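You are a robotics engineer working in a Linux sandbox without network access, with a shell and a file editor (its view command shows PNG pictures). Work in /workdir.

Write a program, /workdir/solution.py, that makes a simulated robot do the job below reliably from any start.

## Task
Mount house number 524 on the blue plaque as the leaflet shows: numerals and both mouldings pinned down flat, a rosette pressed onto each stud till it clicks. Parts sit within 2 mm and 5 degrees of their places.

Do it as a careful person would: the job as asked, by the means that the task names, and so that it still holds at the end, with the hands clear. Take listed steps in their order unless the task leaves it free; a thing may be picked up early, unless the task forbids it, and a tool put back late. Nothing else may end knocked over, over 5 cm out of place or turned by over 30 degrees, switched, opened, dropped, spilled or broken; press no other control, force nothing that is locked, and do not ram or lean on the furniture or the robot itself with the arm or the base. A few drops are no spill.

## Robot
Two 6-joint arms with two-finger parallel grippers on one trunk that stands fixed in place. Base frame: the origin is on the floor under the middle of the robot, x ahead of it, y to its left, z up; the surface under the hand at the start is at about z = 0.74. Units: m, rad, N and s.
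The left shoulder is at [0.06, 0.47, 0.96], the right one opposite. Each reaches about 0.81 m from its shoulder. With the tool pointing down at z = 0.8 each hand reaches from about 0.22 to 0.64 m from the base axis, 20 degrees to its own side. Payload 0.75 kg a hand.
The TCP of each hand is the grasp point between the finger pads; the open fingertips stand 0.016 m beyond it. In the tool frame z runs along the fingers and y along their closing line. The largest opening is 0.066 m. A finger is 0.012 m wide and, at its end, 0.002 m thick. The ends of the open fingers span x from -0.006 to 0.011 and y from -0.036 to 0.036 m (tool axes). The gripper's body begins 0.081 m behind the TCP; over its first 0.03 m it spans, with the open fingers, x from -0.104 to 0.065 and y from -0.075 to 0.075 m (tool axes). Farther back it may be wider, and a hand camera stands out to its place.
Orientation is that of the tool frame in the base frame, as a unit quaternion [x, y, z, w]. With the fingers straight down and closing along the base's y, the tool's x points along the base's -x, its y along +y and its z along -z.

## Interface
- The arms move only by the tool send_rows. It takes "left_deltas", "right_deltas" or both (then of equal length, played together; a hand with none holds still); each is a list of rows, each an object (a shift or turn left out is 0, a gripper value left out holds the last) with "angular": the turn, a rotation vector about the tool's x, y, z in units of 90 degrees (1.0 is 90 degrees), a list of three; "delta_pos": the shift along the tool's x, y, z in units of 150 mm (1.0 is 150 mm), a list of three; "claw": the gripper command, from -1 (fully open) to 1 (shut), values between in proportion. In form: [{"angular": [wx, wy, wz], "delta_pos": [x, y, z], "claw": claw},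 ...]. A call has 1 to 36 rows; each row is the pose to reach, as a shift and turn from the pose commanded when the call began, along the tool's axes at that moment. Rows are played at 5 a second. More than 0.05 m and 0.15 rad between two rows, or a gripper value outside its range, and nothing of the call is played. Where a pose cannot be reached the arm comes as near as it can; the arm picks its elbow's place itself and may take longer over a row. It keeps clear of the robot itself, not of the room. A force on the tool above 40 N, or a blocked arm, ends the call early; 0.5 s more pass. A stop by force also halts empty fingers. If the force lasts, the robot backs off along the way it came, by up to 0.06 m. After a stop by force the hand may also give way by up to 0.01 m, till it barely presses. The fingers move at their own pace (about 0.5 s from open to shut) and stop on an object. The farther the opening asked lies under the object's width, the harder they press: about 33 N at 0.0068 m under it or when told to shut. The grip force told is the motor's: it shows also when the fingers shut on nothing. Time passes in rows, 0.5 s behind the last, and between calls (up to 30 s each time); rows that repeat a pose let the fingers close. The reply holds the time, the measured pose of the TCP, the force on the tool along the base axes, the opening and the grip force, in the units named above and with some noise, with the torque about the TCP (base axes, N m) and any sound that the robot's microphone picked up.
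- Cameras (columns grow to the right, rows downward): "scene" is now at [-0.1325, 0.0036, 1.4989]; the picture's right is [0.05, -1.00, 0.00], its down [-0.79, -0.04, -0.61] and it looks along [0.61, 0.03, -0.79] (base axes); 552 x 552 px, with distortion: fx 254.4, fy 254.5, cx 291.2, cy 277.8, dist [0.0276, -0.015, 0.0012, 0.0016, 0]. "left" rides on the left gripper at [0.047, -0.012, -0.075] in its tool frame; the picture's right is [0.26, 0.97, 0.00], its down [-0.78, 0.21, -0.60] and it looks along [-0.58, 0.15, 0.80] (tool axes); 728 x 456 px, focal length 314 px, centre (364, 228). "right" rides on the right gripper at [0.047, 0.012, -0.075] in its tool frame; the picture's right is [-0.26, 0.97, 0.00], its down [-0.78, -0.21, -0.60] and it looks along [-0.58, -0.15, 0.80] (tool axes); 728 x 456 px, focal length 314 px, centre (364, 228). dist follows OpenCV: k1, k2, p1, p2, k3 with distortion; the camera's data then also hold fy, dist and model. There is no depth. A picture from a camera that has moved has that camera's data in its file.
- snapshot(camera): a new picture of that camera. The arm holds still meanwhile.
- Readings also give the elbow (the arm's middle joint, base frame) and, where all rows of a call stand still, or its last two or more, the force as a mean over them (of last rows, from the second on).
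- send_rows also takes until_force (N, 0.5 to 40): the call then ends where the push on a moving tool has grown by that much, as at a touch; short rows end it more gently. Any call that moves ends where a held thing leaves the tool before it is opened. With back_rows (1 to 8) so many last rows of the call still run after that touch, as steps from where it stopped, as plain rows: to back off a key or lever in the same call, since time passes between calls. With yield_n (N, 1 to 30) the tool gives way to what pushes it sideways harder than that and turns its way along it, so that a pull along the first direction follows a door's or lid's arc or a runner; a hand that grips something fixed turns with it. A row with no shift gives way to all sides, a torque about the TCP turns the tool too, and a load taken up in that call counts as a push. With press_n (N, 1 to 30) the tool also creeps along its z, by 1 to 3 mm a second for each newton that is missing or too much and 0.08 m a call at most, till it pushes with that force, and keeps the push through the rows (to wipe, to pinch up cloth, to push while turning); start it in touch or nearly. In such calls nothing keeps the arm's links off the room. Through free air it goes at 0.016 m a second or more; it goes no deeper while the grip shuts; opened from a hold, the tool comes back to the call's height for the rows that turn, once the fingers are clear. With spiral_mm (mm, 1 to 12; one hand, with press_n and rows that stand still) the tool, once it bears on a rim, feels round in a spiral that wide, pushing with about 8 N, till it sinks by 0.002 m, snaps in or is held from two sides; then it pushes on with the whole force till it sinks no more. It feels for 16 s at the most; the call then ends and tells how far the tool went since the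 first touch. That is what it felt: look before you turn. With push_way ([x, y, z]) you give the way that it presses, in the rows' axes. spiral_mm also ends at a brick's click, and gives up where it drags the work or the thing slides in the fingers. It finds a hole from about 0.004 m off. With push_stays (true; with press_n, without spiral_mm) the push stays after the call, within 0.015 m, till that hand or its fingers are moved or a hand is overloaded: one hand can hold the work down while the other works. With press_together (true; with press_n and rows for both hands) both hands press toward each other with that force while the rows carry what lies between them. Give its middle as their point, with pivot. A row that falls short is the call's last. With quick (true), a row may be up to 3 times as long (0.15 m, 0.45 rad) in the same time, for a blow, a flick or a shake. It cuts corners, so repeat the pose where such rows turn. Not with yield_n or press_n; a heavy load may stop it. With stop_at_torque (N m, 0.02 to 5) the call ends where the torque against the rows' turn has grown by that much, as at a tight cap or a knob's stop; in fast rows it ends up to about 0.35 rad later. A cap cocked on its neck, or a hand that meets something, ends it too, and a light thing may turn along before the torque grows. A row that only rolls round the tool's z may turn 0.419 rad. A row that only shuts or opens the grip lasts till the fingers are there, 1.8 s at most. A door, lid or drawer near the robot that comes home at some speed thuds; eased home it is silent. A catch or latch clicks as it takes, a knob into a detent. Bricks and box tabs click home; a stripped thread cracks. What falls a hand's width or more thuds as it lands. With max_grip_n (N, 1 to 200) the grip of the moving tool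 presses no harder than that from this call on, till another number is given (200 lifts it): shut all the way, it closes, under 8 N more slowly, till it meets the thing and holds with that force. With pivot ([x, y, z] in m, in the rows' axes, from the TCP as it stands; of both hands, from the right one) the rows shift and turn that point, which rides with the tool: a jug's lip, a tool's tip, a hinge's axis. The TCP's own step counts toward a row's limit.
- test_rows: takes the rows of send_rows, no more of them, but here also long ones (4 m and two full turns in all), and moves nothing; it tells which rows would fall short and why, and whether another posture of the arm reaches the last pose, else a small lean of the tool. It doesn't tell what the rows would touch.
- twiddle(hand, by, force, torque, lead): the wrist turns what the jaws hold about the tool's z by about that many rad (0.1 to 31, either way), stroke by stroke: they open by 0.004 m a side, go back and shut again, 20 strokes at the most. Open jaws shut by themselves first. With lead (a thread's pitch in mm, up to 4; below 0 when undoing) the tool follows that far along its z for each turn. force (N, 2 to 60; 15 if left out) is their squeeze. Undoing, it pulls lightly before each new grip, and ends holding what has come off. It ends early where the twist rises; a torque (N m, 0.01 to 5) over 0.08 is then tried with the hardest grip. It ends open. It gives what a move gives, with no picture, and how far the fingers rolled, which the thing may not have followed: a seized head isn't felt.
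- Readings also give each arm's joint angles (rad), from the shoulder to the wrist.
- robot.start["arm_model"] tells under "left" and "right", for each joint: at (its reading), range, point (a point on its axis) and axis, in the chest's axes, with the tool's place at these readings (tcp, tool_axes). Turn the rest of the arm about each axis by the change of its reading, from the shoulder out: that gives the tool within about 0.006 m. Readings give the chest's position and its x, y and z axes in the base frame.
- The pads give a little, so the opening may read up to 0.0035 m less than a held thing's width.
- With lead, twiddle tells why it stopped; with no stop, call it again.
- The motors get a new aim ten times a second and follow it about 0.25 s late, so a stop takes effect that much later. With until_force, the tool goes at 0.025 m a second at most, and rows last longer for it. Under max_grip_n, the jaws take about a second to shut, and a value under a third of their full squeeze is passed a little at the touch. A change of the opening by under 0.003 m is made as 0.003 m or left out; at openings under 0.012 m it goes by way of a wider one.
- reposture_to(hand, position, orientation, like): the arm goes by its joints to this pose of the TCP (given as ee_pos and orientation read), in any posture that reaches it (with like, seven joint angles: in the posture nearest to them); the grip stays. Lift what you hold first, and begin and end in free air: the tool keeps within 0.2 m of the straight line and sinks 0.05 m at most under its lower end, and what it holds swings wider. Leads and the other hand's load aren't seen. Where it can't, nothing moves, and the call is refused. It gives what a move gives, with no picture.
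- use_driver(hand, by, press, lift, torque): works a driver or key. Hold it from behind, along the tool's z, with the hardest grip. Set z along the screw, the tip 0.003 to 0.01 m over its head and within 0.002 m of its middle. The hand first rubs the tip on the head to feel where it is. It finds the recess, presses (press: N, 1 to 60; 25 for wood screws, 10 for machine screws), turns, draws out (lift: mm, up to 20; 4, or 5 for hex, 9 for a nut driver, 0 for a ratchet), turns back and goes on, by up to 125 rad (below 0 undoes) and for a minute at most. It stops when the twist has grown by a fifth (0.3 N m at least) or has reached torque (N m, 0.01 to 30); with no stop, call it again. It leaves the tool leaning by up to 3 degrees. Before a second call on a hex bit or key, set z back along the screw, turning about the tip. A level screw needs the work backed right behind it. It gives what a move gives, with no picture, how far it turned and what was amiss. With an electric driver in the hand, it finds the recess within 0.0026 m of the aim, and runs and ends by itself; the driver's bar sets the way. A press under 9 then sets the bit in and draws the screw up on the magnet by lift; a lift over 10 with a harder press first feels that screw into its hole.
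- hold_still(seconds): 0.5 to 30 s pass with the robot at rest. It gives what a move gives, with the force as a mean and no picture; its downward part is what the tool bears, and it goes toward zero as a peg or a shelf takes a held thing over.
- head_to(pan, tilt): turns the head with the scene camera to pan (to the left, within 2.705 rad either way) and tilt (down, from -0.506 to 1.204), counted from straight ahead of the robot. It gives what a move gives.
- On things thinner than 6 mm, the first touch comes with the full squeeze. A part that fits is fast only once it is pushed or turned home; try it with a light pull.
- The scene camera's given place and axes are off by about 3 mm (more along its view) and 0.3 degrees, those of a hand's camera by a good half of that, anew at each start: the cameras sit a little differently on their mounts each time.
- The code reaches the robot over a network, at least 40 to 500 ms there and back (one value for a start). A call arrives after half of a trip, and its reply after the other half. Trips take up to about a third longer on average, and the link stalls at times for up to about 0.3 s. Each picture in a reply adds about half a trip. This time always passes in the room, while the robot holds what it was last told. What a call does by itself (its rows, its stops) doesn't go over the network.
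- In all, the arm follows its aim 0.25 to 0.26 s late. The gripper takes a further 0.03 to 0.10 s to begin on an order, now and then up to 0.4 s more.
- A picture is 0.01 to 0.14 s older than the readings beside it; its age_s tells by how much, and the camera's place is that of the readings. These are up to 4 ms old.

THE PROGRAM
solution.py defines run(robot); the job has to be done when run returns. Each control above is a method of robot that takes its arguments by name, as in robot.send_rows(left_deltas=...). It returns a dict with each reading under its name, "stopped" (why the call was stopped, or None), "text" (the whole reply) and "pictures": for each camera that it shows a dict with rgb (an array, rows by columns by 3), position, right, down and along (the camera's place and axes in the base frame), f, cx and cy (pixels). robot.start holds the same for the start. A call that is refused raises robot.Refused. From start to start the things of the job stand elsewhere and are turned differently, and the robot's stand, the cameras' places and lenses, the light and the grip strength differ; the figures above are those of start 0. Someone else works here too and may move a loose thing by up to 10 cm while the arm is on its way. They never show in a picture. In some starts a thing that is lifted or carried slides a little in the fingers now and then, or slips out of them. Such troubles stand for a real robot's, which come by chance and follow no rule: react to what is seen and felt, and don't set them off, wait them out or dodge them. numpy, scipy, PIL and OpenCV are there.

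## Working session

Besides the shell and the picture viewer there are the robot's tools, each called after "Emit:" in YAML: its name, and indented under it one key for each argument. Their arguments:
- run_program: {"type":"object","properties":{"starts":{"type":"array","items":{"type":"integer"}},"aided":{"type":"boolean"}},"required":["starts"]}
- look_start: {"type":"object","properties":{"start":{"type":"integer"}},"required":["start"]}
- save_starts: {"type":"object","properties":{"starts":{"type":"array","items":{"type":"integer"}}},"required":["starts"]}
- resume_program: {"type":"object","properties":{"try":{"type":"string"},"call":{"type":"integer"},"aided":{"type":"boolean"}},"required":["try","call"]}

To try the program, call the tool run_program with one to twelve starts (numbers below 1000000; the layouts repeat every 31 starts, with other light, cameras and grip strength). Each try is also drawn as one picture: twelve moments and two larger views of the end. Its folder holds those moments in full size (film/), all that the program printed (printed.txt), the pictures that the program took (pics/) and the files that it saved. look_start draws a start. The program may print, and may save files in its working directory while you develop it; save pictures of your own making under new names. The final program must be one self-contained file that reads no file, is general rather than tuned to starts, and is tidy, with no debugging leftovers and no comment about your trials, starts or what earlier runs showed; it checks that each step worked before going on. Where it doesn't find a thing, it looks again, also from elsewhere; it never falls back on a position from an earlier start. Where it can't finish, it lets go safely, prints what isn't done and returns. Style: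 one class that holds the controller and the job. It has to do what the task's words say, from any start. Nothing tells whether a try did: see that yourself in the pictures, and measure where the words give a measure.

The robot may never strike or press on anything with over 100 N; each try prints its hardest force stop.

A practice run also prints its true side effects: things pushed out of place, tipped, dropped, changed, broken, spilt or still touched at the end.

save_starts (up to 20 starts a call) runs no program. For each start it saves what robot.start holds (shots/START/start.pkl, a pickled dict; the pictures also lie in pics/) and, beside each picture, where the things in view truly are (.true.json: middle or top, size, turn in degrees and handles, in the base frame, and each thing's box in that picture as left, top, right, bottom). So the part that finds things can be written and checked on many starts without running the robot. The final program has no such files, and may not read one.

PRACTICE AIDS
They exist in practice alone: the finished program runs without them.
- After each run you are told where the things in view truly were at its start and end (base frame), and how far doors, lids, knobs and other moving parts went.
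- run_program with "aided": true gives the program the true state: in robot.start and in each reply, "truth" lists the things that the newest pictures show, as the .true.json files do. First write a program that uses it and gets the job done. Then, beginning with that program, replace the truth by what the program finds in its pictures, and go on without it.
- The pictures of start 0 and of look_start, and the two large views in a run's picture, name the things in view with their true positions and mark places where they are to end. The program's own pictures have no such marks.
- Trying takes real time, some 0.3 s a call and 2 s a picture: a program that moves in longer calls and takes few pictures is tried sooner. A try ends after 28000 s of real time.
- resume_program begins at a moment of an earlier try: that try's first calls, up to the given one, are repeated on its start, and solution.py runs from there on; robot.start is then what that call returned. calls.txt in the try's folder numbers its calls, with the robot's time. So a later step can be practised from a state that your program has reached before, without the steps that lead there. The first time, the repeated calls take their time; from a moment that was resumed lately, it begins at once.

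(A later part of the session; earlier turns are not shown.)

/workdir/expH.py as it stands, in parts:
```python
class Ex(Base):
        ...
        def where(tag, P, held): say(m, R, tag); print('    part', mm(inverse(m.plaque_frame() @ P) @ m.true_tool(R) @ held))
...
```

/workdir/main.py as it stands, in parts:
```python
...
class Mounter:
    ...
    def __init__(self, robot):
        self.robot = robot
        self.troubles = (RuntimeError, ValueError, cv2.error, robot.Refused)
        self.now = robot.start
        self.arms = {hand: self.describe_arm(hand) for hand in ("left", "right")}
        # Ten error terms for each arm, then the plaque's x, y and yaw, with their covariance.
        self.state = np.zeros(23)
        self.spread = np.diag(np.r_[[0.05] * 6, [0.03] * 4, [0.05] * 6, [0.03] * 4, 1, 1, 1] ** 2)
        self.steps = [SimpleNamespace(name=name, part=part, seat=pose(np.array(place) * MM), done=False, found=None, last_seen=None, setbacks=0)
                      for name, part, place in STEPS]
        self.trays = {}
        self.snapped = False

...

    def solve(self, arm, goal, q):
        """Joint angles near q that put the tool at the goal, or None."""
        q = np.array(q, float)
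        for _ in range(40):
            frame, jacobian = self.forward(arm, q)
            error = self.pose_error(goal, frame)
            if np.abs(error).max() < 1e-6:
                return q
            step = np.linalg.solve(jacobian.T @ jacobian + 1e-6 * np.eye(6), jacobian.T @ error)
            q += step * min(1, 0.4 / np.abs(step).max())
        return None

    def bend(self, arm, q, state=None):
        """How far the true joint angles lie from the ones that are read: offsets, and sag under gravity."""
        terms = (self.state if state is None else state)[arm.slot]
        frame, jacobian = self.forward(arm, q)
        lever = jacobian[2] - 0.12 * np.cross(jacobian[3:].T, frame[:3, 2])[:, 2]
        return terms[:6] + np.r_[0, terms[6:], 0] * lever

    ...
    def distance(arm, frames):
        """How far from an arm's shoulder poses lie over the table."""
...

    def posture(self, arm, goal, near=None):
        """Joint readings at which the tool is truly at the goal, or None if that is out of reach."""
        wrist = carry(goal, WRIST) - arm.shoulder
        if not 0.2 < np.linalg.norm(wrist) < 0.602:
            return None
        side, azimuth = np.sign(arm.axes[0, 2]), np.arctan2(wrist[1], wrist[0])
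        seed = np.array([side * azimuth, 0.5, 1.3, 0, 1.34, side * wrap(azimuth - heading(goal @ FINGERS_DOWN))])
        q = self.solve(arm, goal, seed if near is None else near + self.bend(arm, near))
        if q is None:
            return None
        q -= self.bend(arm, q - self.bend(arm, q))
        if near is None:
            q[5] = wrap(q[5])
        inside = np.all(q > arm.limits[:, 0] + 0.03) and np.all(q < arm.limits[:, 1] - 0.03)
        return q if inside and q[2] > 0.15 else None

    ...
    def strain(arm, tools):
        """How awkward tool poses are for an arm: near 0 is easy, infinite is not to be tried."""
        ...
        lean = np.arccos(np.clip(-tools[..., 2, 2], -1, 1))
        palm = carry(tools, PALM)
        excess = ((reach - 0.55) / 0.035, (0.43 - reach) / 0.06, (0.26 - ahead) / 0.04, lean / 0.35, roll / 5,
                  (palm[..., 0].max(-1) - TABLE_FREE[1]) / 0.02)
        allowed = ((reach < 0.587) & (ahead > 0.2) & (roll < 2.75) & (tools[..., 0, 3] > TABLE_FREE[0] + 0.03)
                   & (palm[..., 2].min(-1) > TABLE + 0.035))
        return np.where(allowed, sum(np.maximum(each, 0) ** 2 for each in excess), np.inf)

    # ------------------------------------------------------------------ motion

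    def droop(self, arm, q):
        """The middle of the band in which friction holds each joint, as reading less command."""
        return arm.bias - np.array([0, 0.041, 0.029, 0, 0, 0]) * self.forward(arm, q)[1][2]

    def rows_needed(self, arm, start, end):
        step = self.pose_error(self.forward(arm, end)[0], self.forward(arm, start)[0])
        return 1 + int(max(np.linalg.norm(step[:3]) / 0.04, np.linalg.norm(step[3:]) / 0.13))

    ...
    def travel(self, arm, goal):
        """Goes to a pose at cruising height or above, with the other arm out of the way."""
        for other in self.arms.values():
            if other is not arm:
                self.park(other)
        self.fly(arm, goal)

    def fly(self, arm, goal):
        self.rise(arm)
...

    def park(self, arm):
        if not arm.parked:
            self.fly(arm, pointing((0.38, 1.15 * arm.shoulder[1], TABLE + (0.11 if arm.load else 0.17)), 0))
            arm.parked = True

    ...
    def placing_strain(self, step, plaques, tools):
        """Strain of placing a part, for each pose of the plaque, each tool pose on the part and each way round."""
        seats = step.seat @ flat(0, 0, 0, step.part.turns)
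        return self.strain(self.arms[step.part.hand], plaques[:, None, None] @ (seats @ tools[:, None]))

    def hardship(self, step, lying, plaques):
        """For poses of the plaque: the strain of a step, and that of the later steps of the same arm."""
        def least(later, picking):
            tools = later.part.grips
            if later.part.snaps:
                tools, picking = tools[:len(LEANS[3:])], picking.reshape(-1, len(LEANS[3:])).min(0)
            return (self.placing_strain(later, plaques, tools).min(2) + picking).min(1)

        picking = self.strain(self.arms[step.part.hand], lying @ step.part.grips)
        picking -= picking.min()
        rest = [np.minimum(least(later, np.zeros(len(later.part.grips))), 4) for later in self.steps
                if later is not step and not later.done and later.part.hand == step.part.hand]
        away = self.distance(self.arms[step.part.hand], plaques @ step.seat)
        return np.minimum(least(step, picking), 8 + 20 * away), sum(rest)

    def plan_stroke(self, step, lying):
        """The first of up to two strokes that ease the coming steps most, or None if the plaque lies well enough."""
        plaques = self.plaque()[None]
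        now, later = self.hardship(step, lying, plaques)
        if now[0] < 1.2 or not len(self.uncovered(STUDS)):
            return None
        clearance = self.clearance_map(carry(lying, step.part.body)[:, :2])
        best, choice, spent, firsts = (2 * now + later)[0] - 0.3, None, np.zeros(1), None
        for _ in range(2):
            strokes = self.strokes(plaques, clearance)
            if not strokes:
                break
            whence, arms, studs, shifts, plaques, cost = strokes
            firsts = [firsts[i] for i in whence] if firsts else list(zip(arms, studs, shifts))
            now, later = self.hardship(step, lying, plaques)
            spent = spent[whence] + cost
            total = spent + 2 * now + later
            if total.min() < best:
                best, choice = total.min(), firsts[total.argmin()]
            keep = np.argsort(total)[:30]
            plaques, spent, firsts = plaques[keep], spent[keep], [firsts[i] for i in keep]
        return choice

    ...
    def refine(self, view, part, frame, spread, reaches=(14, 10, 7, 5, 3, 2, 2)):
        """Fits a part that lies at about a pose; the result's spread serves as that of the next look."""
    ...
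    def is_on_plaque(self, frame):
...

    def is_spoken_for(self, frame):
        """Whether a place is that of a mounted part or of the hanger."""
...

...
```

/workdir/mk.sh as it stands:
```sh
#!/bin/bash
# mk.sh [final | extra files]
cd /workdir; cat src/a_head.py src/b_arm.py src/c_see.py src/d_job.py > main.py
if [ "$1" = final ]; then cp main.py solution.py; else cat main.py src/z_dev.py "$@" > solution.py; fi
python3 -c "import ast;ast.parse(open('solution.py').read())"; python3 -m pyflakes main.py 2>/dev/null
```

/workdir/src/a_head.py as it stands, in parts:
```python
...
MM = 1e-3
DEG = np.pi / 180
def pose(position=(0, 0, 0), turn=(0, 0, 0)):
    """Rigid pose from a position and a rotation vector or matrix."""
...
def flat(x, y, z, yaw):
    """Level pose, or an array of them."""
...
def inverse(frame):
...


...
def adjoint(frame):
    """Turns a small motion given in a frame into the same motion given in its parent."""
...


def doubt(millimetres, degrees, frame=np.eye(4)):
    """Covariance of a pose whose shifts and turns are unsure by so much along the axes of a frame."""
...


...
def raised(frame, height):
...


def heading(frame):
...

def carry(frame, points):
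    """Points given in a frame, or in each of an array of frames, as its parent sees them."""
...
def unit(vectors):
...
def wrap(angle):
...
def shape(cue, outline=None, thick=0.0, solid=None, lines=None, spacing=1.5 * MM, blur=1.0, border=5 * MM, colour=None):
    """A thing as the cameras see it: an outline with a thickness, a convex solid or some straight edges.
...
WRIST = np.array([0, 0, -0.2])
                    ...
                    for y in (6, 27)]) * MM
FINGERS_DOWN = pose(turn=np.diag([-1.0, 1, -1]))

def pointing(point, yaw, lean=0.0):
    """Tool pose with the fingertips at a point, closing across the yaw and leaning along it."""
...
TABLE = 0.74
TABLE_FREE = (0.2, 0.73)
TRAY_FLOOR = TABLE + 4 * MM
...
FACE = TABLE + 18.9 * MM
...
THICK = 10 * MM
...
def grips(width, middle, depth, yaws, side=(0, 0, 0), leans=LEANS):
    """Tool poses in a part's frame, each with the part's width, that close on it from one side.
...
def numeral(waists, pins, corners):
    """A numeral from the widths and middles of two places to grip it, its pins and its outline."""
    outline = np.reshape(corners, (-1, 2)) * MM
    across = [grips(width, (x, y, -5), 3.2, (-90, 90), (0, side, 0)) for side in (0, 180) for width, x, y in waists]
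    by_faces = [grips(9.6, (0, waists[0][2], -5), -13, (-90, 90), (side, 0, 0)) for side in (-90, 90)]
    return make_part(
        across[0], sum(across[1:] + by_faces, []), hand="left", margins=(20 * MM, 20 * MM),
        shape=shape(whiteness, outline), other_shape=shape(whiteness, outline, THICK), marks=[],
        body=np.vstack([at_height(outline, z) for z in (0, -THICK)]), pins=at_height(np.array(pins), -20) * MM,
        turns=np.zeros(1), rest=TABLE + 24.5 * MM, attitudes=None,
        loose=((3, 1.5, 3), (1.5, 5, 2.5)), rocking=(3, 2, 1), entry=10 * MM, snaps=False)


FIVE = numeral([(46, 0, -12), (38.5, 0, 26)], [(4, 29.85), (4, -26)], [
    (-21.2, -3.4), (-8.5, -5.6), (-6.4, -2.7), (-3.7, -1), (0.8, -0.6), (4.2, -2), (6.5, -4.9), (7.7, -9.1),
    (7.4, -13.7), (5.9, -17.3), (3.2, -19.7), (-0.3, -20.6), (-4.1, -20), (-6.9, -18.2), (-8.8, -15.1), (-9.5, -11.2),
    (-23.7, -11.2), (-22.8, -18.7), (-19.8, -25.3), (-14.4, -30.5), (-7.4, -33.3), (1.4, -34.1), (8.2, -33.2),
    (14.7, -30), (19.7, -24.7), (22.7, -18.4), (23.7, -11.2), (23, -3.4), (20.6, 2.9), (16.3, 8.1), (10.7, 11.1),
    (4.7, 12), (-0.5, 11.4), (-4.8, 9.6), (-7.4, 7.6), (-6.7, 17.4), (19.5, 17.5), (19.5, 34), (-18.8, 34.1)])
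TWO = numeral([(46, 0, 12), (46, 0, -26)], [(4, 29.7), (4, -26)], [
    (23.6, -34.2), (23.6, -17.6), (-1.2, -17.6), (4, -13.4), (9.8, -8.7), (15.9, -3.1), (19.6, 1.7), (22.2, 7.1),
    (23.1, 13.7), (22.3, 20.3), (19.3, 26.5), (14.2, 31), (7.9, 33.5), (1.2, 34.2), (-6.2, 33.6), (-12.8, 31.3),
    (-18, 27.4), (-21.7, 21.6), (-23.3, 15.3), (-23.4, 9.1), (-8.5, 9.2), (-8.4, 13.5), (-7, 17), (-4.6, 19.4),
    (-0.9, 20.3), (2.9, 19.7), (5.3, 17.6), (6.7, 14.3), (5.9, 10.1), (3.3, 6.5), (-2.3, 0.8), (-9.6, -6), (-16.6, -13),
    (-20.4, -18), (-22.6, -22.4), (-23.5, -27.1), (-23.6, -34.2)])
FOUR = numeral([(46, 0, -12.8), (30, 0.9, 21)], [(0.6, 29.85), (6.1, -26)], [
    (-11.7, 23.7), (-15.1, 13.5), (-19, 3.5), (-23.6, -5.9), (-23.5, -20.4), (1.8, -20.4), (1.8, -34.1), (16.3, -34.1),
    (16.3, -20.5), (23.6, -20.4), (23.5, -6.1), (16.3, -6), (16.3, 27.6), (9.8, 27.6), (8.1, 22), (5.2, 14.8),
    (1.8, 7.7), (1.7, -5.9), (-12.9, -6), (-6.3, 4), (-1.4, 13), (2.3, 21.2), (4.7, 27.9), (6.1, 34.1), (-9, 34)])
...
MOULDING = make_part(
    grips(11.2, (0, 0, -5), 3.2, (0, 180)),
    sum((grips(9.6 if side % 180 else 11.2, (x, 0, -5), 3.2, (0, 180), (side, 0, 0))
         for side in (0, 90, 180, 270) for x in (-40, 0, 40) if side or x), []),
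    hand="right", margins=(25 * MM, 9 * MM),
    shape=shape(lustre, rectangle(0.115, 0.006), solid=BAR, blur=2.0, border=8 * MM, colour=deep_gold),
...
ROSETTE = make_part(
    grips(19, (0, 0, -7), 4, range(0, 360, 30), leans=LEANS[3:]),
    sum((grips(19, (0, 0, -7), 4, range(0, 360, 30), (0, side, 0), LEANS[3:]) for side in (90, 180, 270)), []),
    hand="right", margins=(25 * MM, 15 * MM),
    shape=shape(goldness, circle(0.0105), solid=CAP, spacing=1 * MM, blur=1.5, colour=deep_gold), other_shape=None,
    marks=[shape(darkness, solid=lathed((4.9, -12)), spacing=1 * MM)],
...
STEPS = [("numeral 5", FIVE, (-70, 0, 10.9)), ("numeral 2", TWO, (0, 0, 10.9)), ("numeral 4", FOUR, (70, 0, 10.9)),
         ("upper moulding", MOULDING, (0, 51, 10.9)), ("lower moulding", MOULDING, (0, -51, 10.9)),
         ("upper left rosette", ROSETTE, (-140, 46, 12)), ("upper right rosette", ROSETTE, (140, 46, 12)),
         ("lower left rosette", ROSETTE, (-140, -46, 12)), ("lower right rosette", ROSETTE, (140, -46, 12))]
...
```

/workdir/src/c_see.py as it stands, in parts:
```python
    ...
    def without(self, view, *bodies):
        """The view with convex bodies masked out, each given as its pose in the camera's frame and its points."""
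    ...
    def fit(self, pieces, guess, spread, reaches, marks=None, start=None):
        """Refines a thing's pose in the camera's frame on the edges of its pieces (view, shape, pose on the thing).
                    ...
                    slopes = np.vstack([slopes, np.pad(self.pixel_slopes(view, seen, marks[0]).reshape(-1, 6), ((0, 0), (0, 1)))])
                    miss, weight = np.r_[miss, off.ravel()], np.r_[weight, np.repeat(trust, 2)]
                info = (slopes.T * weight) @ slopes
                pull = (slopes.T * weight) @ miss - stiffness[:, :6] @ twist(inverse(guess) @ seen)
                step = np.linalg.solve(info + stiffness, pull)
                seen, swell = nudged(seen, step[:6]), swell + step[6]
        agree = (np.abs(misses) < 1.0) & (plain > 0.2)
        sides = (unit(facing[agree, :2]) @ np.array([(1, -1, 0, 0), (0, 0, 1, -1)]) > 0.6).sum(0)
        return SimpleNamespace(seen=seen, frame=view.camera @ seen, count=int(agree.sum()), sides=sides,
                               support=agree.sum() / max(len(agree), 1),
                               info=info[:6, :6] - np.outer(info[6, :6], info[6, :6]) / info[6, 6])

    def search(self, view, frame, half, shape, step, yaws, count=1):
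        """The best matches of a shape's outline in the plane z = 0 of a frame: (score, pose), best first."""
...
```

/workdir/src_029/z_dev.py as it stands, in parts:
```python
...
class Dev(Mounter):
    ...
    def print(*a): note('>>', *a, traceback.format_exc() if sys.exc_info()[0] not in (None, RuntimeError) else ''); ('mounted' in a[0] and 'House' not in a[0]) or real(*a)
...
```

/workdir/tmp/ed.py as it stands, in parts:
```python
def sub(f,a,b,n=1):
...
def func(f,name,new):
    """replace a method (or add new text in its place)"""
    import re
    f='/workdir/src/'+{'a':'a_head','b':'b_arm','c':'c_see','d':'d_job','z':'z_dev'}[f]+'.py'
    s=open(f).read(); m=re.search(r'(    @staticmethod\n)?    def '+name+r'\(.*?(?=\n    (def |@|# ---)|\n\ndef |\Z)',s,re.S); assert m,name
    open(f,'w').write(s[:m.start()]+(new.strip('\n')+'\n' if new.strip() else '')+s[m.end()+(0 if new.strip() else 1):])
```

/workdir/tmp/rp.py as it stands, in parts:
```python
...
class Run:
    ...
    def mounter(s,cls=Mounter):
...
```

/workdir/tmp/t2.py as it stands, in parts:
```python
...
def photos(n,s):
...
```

```bash
cd /workdir/tmp; cat > e2.py <<'E'
from ed import *
func('d','spot','''
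    def marks_shown(self, view, part, found):
        """How plainly the marks on a part's underside show where a fitted pose has them, from 0 to 1."""
        if inverse(found.seen)[2, 3] > part.body[:, 2].min():
            view = self.without(view, (found.seen, part.body))
        fits = [self.fit([(view, mark, np.eye(4))], found.seen, doubt((1, 0.5, 0.5), 0.01), (4, 3, 2)) for mark in part.marks]
        return min(sum(each.count * each.support for each in fits) / 25, 1)

    def attitudes(self, view, part, frame):
        """The poses in which a fallen part may lie where its upright outline was roughly matched."""
        middle = pose((0, 0, part.body[:, 2].min() / 2))
        if part.attitudes:
            return [frame @ middle @ pose(turn=np.multiply(turn, DEG)) @ inverse(middle) for turn in part.attitudes]
        planes = [flat(*frame[:3, 3], yaw) @ pose(turn=(0, tilt, 0)) for tilt in np.array([0, 22, 44, 90, 140, 160, 180]) * DEG
                  for yaw in np.linspace(0, 2 * np.pi, 1 + round(12 * np.sin(tilt)), endpoint=False)]
        ray, matches = unit(view.camera[:3, 3] - frame[:3, 3]), []
        for plane in planes:
            if abs(plane[:3, 2] @ ray) > 0.35:
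                back = pose((0, 0, THICK * (plane[:3, 2] @ ray < 0)))
                score, match = self.search(view, plane, (0.065, 0.065), part.shape, 2.5 * MM, np.arange(0, 360, 9) * DEG)[0]
                matches.append((score, match @ back))
        return [match for score, match in sorted(matches, key=lambda entry: -entry[0])[:5] if score > 0.5]

    def spot(self, view, part, middle, half, fallen):
        """A loose part around a place in a view, or None. Of several that are plain, it is the one hardest to reach."""
        radius = np.linalg.norm(part.shape.outline, axis=1).max()
        yaws = np.arange(0, 2 * np.pi / len(part.turns), 4 * MM / radius)
        eye, sunk, finds = view.camera[:3, 3], 4 * MM * (part.shape.solid is not None), []
        plane = pose((*middle[:2], (TABLE + 16 * MM if fallen else part.rest) - sunk))
        for score, frame in self.search(view, plane, (half, half), part.shape, 2 * MM, yaws, 7):
            ray = unit(eye - frame[:3, 3])
            higher = pose(ray / ray[2] * (FACE - TRAY_FLOOR)) @ frame
            frame = raised(higher if self.is_on_plaque(higher) else frame, sunk)
            if score < (0.4 if fallen else 0.5) or frame[0, 3] > TABLE_FREE[1] + 0.07 or self.is_spoken_for(frame):
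                continue
            for guess in self.attitudes(view, part, frame) if fallen else [frame]:
                depth = np.r_[ray @ guess[:3, :3], 0, 0, 0] * 8 * MM
                turns = (5, 5, 5) if fallen else (3, 3, 4) if part.shape.solid is None else (0.5, 0.5, 2)
                found = self.refine(view, part, guess, doubt((4, 4, 1), turns) + np.outer(depth, depth), (8, 6, 4, 3, 2, 2))
                found.marks = self.marks_shown(view, part, found) if fallen else 0
                found.score = score
                found.rank = found.support + (0.5 * found.marks if fallen else score)
                if found.support > 0.6:
                    finds.append(found)
        self.finds = finds
        best = max(finds, key=lambda found: found.rank, default=None)
        rivals = [found for found in finds if part.snaps and found.support > 0.85 and found.rank > best.rank - 0.25]
        return max(rivals, key=lambda found: self.distance(view.arm, found.frame), default=best)
''')
E
python3 e2.py; cd ..; ./mk.sh; cd tmp; cat > t5.py <<'E'
from rp import *
from t2 import photos
PART={'numeral five':FIVE,'numeral two':TWO,'numeral four':FOUR,'gold moulding':MOULDING,'gold rosette':ROSETTE}
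kind=sys.argv[1]
for s in (6,15,17):
    r=Run(30,s); m=r.mounter()
    for j,(i,name,c,yaw,tilt) in enumerate(photos(30,s)):
        if kind in name and (j%2==0 or kind!='num'):
            v=r.view(m,i); t=time.time(); p=PART[name]; m.spot(v,p,c,0.16,True)
            mid=lambda f: carry(f.frame,np.array([0,0,p.pins[0,2]/2]))
            fs=sorted(m.finds,key=lambda f:-f.rank)
            if kind!='num': fs=[f for f in fs if np.linalg.norm((mid(f)-c)[:2])<0.02]
            print(s,i,name[-4:],'tilt',tilt,f'{time.time()-t:.0f}s',' | '.join(f'{np.linalg.norm((mid(f)-c)[:2])*1e3:.0f},{(mid(f)-c)[2]*1e3:.0f}mm t{np.arccos(f.frame[2,2])/DEG:.0f} s{f.support:.2f} n{f.count} m{f.marks:.2f}' for f in fs[:4]))
E
(python3 t5.py num > o1.txt &  python3 t5.py mould > o2.txt; python3 t5.py ros >> o2.txt; wait); cat o1.txt o2.txt
```

```text
6 155 five tilt 90.0 1s 
6 160  two tilt 155.0 4s 1,1mm t157 s0.99 n186 m0.00 | 1,0mm t157 s0.99 n186 m0.00 | 1,1mm t157 s0.99 n186 m0.00 | 1,0mm t153 s0.99 n185 m0.00
6 165 four tilt 12.0 2s 5,-8mm t22 s0.87 n100 m0.00
15 160 five tilt 38.0 3s 2,1mm t29 s0.74 n124 m0.00 | 2,0mm t28 s0.73 n123 m0.00 | 3,1mm t33 s0.72 n123 m0.00 | 1,-4mm t10 s0.70 n119 m0.00
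15 165  two tilt 19.0 1s 2,-0mm t20 s1.00 n166 m0.00 | 2,-0mm t15 s1.00 n166 m0.00 | 3,-0mm t23 s1.00 n166 m0.00 | 2,-0mm t20 s1.00 n166 m0.00
15 170 four tilt 18.0 1s 2,1mm t18 s1.00 n202 m0.00 | 2,1mm t18 s1.00 n201 m0.00 | 7,-6mm t24 s0.72 n145 m0.00
17 155 five tilt 27.0 2s 3,2mm t26 s0.82 n161 m0.00 | 3,2mm t26 s0.82 n161 m0.00 | 3,3mm t27 s0.82 n161 m0.00
17 160  two tilt 27.0 1s 4,1mm t27 s0.98 n199 m0.00 | 4,0mm t26 s0.98 n198 m0.00 | 1,5mm t18 s0.71 n142 m0.00 | 1,5mm t17 s0.69 n138 m0.00
17 165 four tilt 0.0 2s 4,2mm t1 s0.96 n165 m0.00 | 4,2mm t2 s0.96 n165 m0.00 | 4,2mm t1 s0.96 n165 m0.00 | 4,2mm t2 s0.96 n165 m0.00
6 171 ding tilt 3.0 1s 3,-0mm t91 s0.85 n230 m0.49 | 11,1mm t90 s0.84 n227 m0.06 | 7,5mm t179 s0.85 n231 m0.01 | 10,-8mm t1 s0.80 n217 m0.00
6 174 ding tilt 3.0 1s 5,2mm t90 s0.85 n211 m0.23 | 12,2mm t90 s0.87 n216 m0.00 | 9,-3mm t2 s0.87 n214 m0.00 | 8,6mm t178 s0.84 n208 m0.01
6 177 ding tilt 0.0 1s 4,9mm t180 s0.81 n252 m0.15 | 1,4mm t92 s0.81 n253 m0.10 | 4,-1mm t0 s0.84 n260 m0.00 | 9,3mm t88 s0.81 n252 m0.00
6 180 ding tilt 0.0 1s 3,4mm t91 s0.75 n190 m0.22 | 6,-3mm t1 s0.80 n198 m0.00 | 9,4mm t90 s0.78 n196 m0.00 | 6,6mm t179 s0.77 n190 m0.02
15 176 ding tilt 90.0 1s 8,-2mm t85 s0.92 n309 m0.42 | 2,0mm t95 s0.88 n297 m0.17 | 3,9mm t177 s0.77 n249 m0.10 | 4,-5mm t2 s0.71 n231 m0.00
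15 179 ding tilt 90.0 1s 8,3mm t86 s0.75 n252 m0.25 | 2,9mm t178 s0.74 n239 m0.10 | 2,4mm t95 s0.75 n254 m0.04 | 4,-3mm t3 s0.77 n249 m0.00
15 181 ding tilt 0.0 1s 6,7mm t102 s0.92 n307 m0.13 | 2,14mm t174 s0.92 n311 m0.07 | 3,4mm t8 s0.93 n311 m0.00 | 3,5mm t78 s0.90 n303 m0.00
15 184 ding tilt 0.0 1s 8,10mm t104 s0.82 n274 m0.12 | 9,5mm t83 s0.77 n258 m0.19 | 7,14mm t173 s0.83 n270 m0.07 | 6,6mm t8 s0.86 n283 m0.00
17 171 ding tilt 81.0 1s 14,-12mm t81 s0.83 n277 m0.42 | 12,-5mm t175 s0.90 n302 m0.00 | 15,-8mm t98 s0.76 n256 m0.14 | 14,-14mm t3 s0.72 n245 m0.00
17 174 ding tilt 81.0 1s 
17 176 ding tilt 90.0 1s 12,-1mm t91 s0.95 n306 m0.70 | 3,-2mm t90 s0.63 n213 m0.78 | 7,13mm t178 s0.77 n249 m0.31 | 7,-6mm t1 s0.77 n251 m0.00
17 179 ding tilt 90.0 1s 2,-1mm t92 s0.97 n330 m0.34 | 10,-1mm t89 s0.96 n322 m0.16 | 6,5mm t178 s0.90 n303 m0.08 | 7,-6mm t7 s0.91 n309 m0.00
6 182 ette tilt 0.0 1s 4,0mm t1 s0.99 n89 m0.00 | 4,-2mm t179 s0.99 n89 m0.00
6 185 ette tilt 0.0 1s 3,2mm t1 s1.00 n90 m0.00 | 3,-2mm t179 s1.00 n90 m0.00
6 187 ette tilt 0.0 1s 5,-0mm t1 s1.00 n90 m0.00 | 5,-2mm t179 s1.00 n90 m0.00
6 190 ette tilt 0.0 1s 3,1mm t1 s1.00 n91 m0.00 | 3,-2mm t178 s1.00 n90 m0.00 | 5,1mm t88 s0.93 n84 m0.00 | 3,2mm t94 s0.90 n85 m0.00
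6 192 ette tilt 15.0 1s 
6 195 ette tilt 15.0 1s 
6 197 ette tilt 0.0 1s 5,-1mm t2 s0.97 n87 m0.00 | 5,-3mm t178 s0.97 n87 m0.00 | 5,5mm t91 s0.64 n55 m0.04 | 4,3mm t89 s0.60 n52 m0.00
6 200 ette tilt 0.0 1s 4,0mm t3 s0.88 n82 m0.00 | 4,-3mm t177 s0.88 n79 m0.00 | 5,1mm t88 s0.79 n71 m0.00 | 4,2mm t93 s0.75 n70 m0.00
15 186 ette tilt 0.0 2s 1,2mm t3 s1.00 n90 m0.00 | 1,-0mm t177 s1.00 n90 m0.00
15 189 ette tilt 0.0 1s 1,1mm t1 s0.80 n75 m0.00 | 1,-2mm t179 s0.79 n71 m0.00
15 192 ette tilt 174.0 1s 1,4mm t178 s0.74 n67 m0.28 | 1,7mm t2 s0.72 n65 m0.00 | 1,3mm t89 s0.69 n59 m0.00 | 1,3mm t89 s0.63 n54 m0.00
15 195 ette tilt 174.0 1s 2,4mm t178 s0.86 n77 m0.14 | 2,7mm t3 s0.86 n77 m0.00
15 197 ette tilt 174.0 1s 0,4mm t179 s0.89 n80 m0.54 | 0,6mm t1 s0.89 n80 m0.00
15 200 ette tilt 174.0 1s 1,3mm t178 s0.97 n87 m0.17 | 1,6mm t2 s0.97 n87 m0.00 | 1,7mm t92 s0.65 n58 m0.00
15 202 ette tilt 174.0 1s 2,4mm t177 s0.86 n77 m0.73 | 1,6mm t3 s0.89 n80 m0.00 | 5,11mm t92 s0.63 n56 m0.08 | 3,4mm t88 s0.66 n56 m0.00
15 205 ette tilt 174.0 1s 1,2mm t178 s0.97 n92 m0.96 | 2,4mm t2 s0.91 n83 m0.00 | 1,5mm t92 s0.86 n79 m0.00 | 2,4mm t89 s0.83 n75 m0.00
17 181 ette tilt 0.0 1s 2,-1mm t2 s0.97 n87 m0.00 | 2,-3mm t177 s0.97 n87 m0.00 | 3,3mm t92 s0.61 n53 m0.00
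17 184 ette tilt 0.0 0s 3,-1mm t1 s1.00 n91 m0.00 | 3,-4mm t178 s1.00 n90 m0.00 | 4,-2mm t87 s0.89 n80 m0.00 | 3,-0mm t93 s0.87 n81 m0.00
17 186 ette tilt 0.0 1s 3,-3mm t177 s0.98 n88 m0.00 | 3,-0mm t2 s0.97 n87 m0.00
17 189 ette tilt 0.0 0s 2,-0mm t1 s0.90 n81 m0.00 | 3,-4mm t179 s0.90 n81 m0.00
```

```bash
cd /workdir/tmp; cat > e3.py <<'E'
from ed import *
sub('a','''FINGERS_DOWN = pose(''','''FINGER_BALLS = np.array([(2.5, 2, 14, 5.5), (1.5, 4, 6, 7.5), (0.5, 7, -4, 9.5), (-0.5, 10, -16, 14), (-2, 14, -32, 19), (-5, 17, -55, 25)]) * MM
PALM_BALLS = np.array([(x, y, -115, 50) for x in (-65, -20, 25) for y in (-35, 35)] + [(47, 0, -80, 35), (0, 0, -190, 60)]) * MM
FINGERS_DOWN = pose(''')
sub('b','''SimpleNamespace(name=name, part=part, seat=pose(np.array(place) * MM), done=False, found=None, last_seen=None, setbacks=0)
                      for name, part, place in STEPS]
        self.trays = {}
''','''SimpleNamespace(name=name, part=part, seat=pose(np.array(place) * MM), arm=self.arms[part.hand],
                                      done=False, found=None, last_seen=None, setbacks=0) for name, part, place in STEPS]
        self.trays = {}
        self.missed_grips = []
''')
sub('b','''    @staticmethod
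    def forward(''','''    def partner(self, arm):
        return self.arms["right" if arm.hand == "left" else "left"]

    @staticmethod
    def forward(''')
sub('b','''    def solve(self''','''    @staticmethod
    def rough_joints(arm, tools):
        """Joint angles for tool poses in closed form, with the elbow up and the wrist bent forwards."""
        wrist = carry(tools, WRIST) - arm.shoulder
        reach, azimuth = np.linalg.norm(wrist, axis=-1), np.arctan2(wrist[..., 1], wrist[..., 0])
        rise, fold = np.arcsin(wrist[..., 2] / reach), np.arccos(np.minimum(reach / 0.606, 1))
        dip = Rotation.from_rotvec(np.outer(fold - rise, (0, 1, 0))).as_matrix().reshape(*np.shape(rise), 3, 3)
        turn = np.swapaxes(flat(0, 0, 0, azimuth)[..., :3, :3] @ dip, -1, -2) @ tools[..., :3, :3]
        side = np.sign(arm.axes[0, 2])
        return np.stack([side * azimuth, 1.373 - rise - fold, 2 * fold + 0.198, side * np.arctan2(turn[..., 1, 2], -turn[..., 2, 2]),
                         np.arccos(np.clip(turn[..., 0, 2], -1, 1)), side * np.arctan2(turn[..., 0, 1], -turn[..., 0, 0])], -1)

    def solve(self''')
sub('b','''        wrist = carry(goal, WRIST) - arm.shoulder
        if not 0.2 < np.linalg.norm(wrist) < 0.602:
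            return None
        side, azimuth = np.sign(arm.axes[0, 2]), np.arctan2(wrist[1], wrist[0])
        seed = np.array([side * azimuth, 0.5, 1.3, 0, 1.34, side * wrap(azimuth - heading(goal @ FINGERS_DOWN))])
        q = self.solve(arm, goal, seed if near is None else near + self.bend(arm, near))
''','''        if not 0.2 < np.linalg.norm(carry(goal, WRIST) - arm.shoulder) < 0.602:
            return None
        q = self.solve(arm, goal, self.rough_joints(arm, goal) if near is None else near + self.bend(arm, near))
''')
sub('b','''    # ------------------------------------------------------------------ motion
''','''    def strain_aloft(self, arm, tools):
        """The same for poses in free air, in which the tool may point any way."""
        wrist, (forearm_roll, bend, roll) = carry(tools, WRIST), np.abs(np.moveaxis(self.rough_joints(arm, tools)[..., 3:], -1, 0))
        reach = np.linalg.norm(wrist - arm.shoulder, axis=-1)
        excess = ((reach - 0.52) / 0.03, (0.42 - reach) / 0.06, (0.28 - wrist[..., 0]) / 0.04,
                  (0.9 - bend) / 0.25, (bend - 1.6) / 0.25, forearm_roll / 1.3, roll / 2.5)
        allowed = ((reach < 0.57) & (wrist[..., 0] > 0.23) & (wrist[..., 1] * np.sign(arm.shoulder[1]) > 0.02) & (forearm_roll < 2.4)
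                   & (roll < 2.7) & (carry(tools, PALM_BALLS[:, :3])[..., 2].min(-1) > TABLE + 0.12))
        return np.where(allowed, sum(np.maximum(each, 0) ** 2 for each in excess), np.inf)

    # ------------------------------------------------------------------ motion
''')
sub('b','''        for other in self.arms.values():
            if other is not arm:
                self.park(other)
        self.fly(arm, goal)
''','''        self.park(self.partner(arm))
        self.fly(arm, goal)
''')
sub('b','''    def park(self, arm):
        if not arm.parked:
            self.fly(arm, pointing((0.38, 1.15 * arm.shoulder[1], TABLE + (0.11 if arm.load else 0.17)), 0))
''','''    @staticmethod
    def parking(arm):
        return pointing((0.38, 1.15 * arm.shoulder[1], TABLE + (0.11 if arm.load else 0.17)), 0)

    def park(self, arm):
        if not arm.parked:
            self.fly(arm, self.parking(arm))
''')
sub('c','count=int(agree.sum()), sides=sides,\n                               support','count=int(agree.sum()), shown=len(agree), sides=sides,\n                               support')

sub('d','self.strain(self.arms[step.part.hand], plaques[:, None, None]','self.strain(step.arm, plaques[:, None, None]')
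func('d','hardship','''
    def hardship(self, step, picking, plaques):
        """For poses of the plaque: the strain of a step, given that of its grips at picking, and that of the arm's later steps."""
        def least(later, picking=None):
            count = later.part.usual.sum() // len(later.part.turns)
            extra = 0 if picking is None else picking.reshape(-1, count).min(0) - picking.min()
            return (self.placing_strain(later, plaques, later.part.grips[:count]).min(2) + extra).min(1)

        rest = [np.minimum(least(later), 4) for later in self.steps if later is not step and not later.done and later.arm is step.arm]
        return np.minimum(least(step, picking), 8 + 20 * self.distance(step.arm, plaques @ step.seat)), sum(rest)
''')
sub('d','def plan_stroke(self, step, lying):','def plan_stroke(self, step, lying, picking):')
sub('d','self.hardship(step, lying, plaques)','self.hardship(step, picking, plaques)',2)
func('d','marks_shown','''
    def marks_shown(self, view, part, found):
        """How well the marks on a part's underside bear out a fitted pose; below 0 if they should show and do not."""
        if inverse(found.seen)[2, 3] > part.body[:, 2].min():
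            view = self.without(view, (found.seen, part.body))
        fits = [self.fit([(view, mark, np.eye(4))], found.seen, doubt((1, 0.7, 0.7), 0.01), (5, 3, 2)) for mark in part.marks]
        return min(sum(each.count - 0.25 * each.shown for each in fits) / 15, 1)

    def recognise(self, view, part, frame, spread, *reaches):
        """Fits a part that may have fallen, in each of its attitudes; returns the one that the picture bears out best."""
        middle, fits = pose((0, 0, part.body[:, 2].min() / 2)), []
        for turn in part.attitudes:
            change = middle @ pose(turn=np.multiply(turn, DEG)) @ inverse(middle)
            back = adjoint(inverse(change))
            found = self.refine(view, part, frame @ change, back @ spread @ back.T, *reaches)
            found.rank = found.support + 0.5 * self.marks_shown(view, part, found) - 0.06 * np.any(turn)
            fits.append(found)
        return max(fits, key=lambda found: found.rank)
''')
func('d','attitudes','''
    def tilted_matches(self, view, part, frame):
        """The best matches of a numeral's face or back, at any tilt, near a pose."""
        planes = [flat(*frame[:3, 3], yaw) @ pose(turn=(0, tilt, 0)) for tilt in np.array([0, 22, 44, 90, 140, 160, 180]) * DEG
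                  for yaw in np.linspace(0, 2 * np.pi, 1 + round(12 * np.sin(tilt)), endpoint=False)]
        ray, matches = unit(view.camera[:3, 3] - frame[:3, 3]), []
        for plane in planes:
            if abs(plane[:3, 2] @ ray) > 0.35:
                score, match = self.search(view, plane, (0.065, 0.065), part.shape, 2.5 * MM, np.arange(0, 360, 9) * DEG)[0]
                matches.append((score, match @ pose((0, 0, THICK * (plane[:3, 2] @ ray < 0)))))
        return [match for score, match in sorted(matches, key=lambda entry: -entry[0])[:5] if score > 0.5]
''')
func('d','spot','''
    def spot(self, view, step, middle, half):
        """A step's part around a place in a view, or None. Of several, it is the fallen one or the one hardest to reach."""
        part, fallen = step.part, step.last_seen is not None
        is_solid = part.shape.solid is not None
        radius = np.linalg.norm(part.shape.outline, axis=1).max()
        yaws = np.arange(0, 2 * np.pi / len(part.turns), 4 * MM / radius)
        plane = pose((*middle[:2], (TABLE + 16 * MM if fallen else part.rest) - 4 * MM * is_solid))
        finds = []
        for score, frame in self.search(view, plane, (half, half), part.shape, 2 * MM, yaws, 7):
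            ray = unit(view.camera[:3, 3] - frame[:3, 3])
            higher = pose(ray / ray[2] * (FACE - TRAY_FLOOR)) @ frame
            frame = raised(higher if self.is_on_plaque(higher) else frame, 4 * MM * is_solid)
            if score < (0.4 if fallen else 0.5) or frame[0, 3] > TABLE_FREE[1] + 0.07 or self.is_spoken_for(frame):
                continue
            for guess in self.tilted_matches(view, part, frame) if fallen and not is_solid else [frame]:
                depth = np.r_[ray @ guess[:3, :3], 0, 0, 0] * 8 * MM
                spread = doubt((4, 4, 1), 5 if fallen else (0.5, 0.5, 2) if is_solid else (3, 3, 4)) + np.outer(depth, depth)
                found = (self.recognise if fallen else self.refine)(view, part, guess, spread, (8, 6, 4, 3, 2, 2))
                found.rank = found.support + score
                if fallen:
                    found.rank = found.support - is_solid * min(3 * np.linalg.norm((found.frame[:3, 3] - step.last_seen)[:2]), 0.5)
                if found.support > 0.6:
                    finds.append(found)
        best = max(finds, key=lambda found: found.rank, default=None)
        rivals = [found for found in finds if part.snaps and not fallen and found.support > 0.85 and found.rank > best.rank - 0.25]
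        return max(rivals, key=lambda found: self.distance(view.arm, found.frame), default=best)
''')
sub('a','attitudes=None','attitudes=[(0, 0, 0)]')
E
python3 e3.py
```

```text
(no output)
```

```bash
cd /workdir; ls; wc -l src/*.py src_029/*.py; cat mk.sh
```

```text
base_explore.py
build.sh
common.py
core.py
core_old.py
dev.py
expA.py
expB.py
expC.py
expD.py
expE.py
expF.py
expG.py
expH.py
expI.py
expJ.py
main.py
mk.sh
pics
runs
shapes0.py
shots
solution.py
src
src_029
start0
tmp
   272 src/a_head.py
   295 src/b_arm.py
   410 src/c_see.py
   579 src/d_job.py
    76 src/z_dev.py
   243 src_029/a_head.py
   270 src_029/b_arm.py
   410 src_029/c_see.py
   551 src_029/d_job.py
    76 src_029/z_dev.py
  3182 total
#!/bin/bash
# mk.sh [final | extra files]
cd /workdir; cat src/a_head.py src/b_arm.py src/c_see.py src/d_job.py > main.py
if [ "$1" = final ]; then cp main.py solution.py; else cat main.py src/z_dev.py "$@" > solution.py; fi
python3 -c "import ast;ast.parse(open('solution.py').read())"; python3 -m pyflakes main.py 2>/dev/null
```

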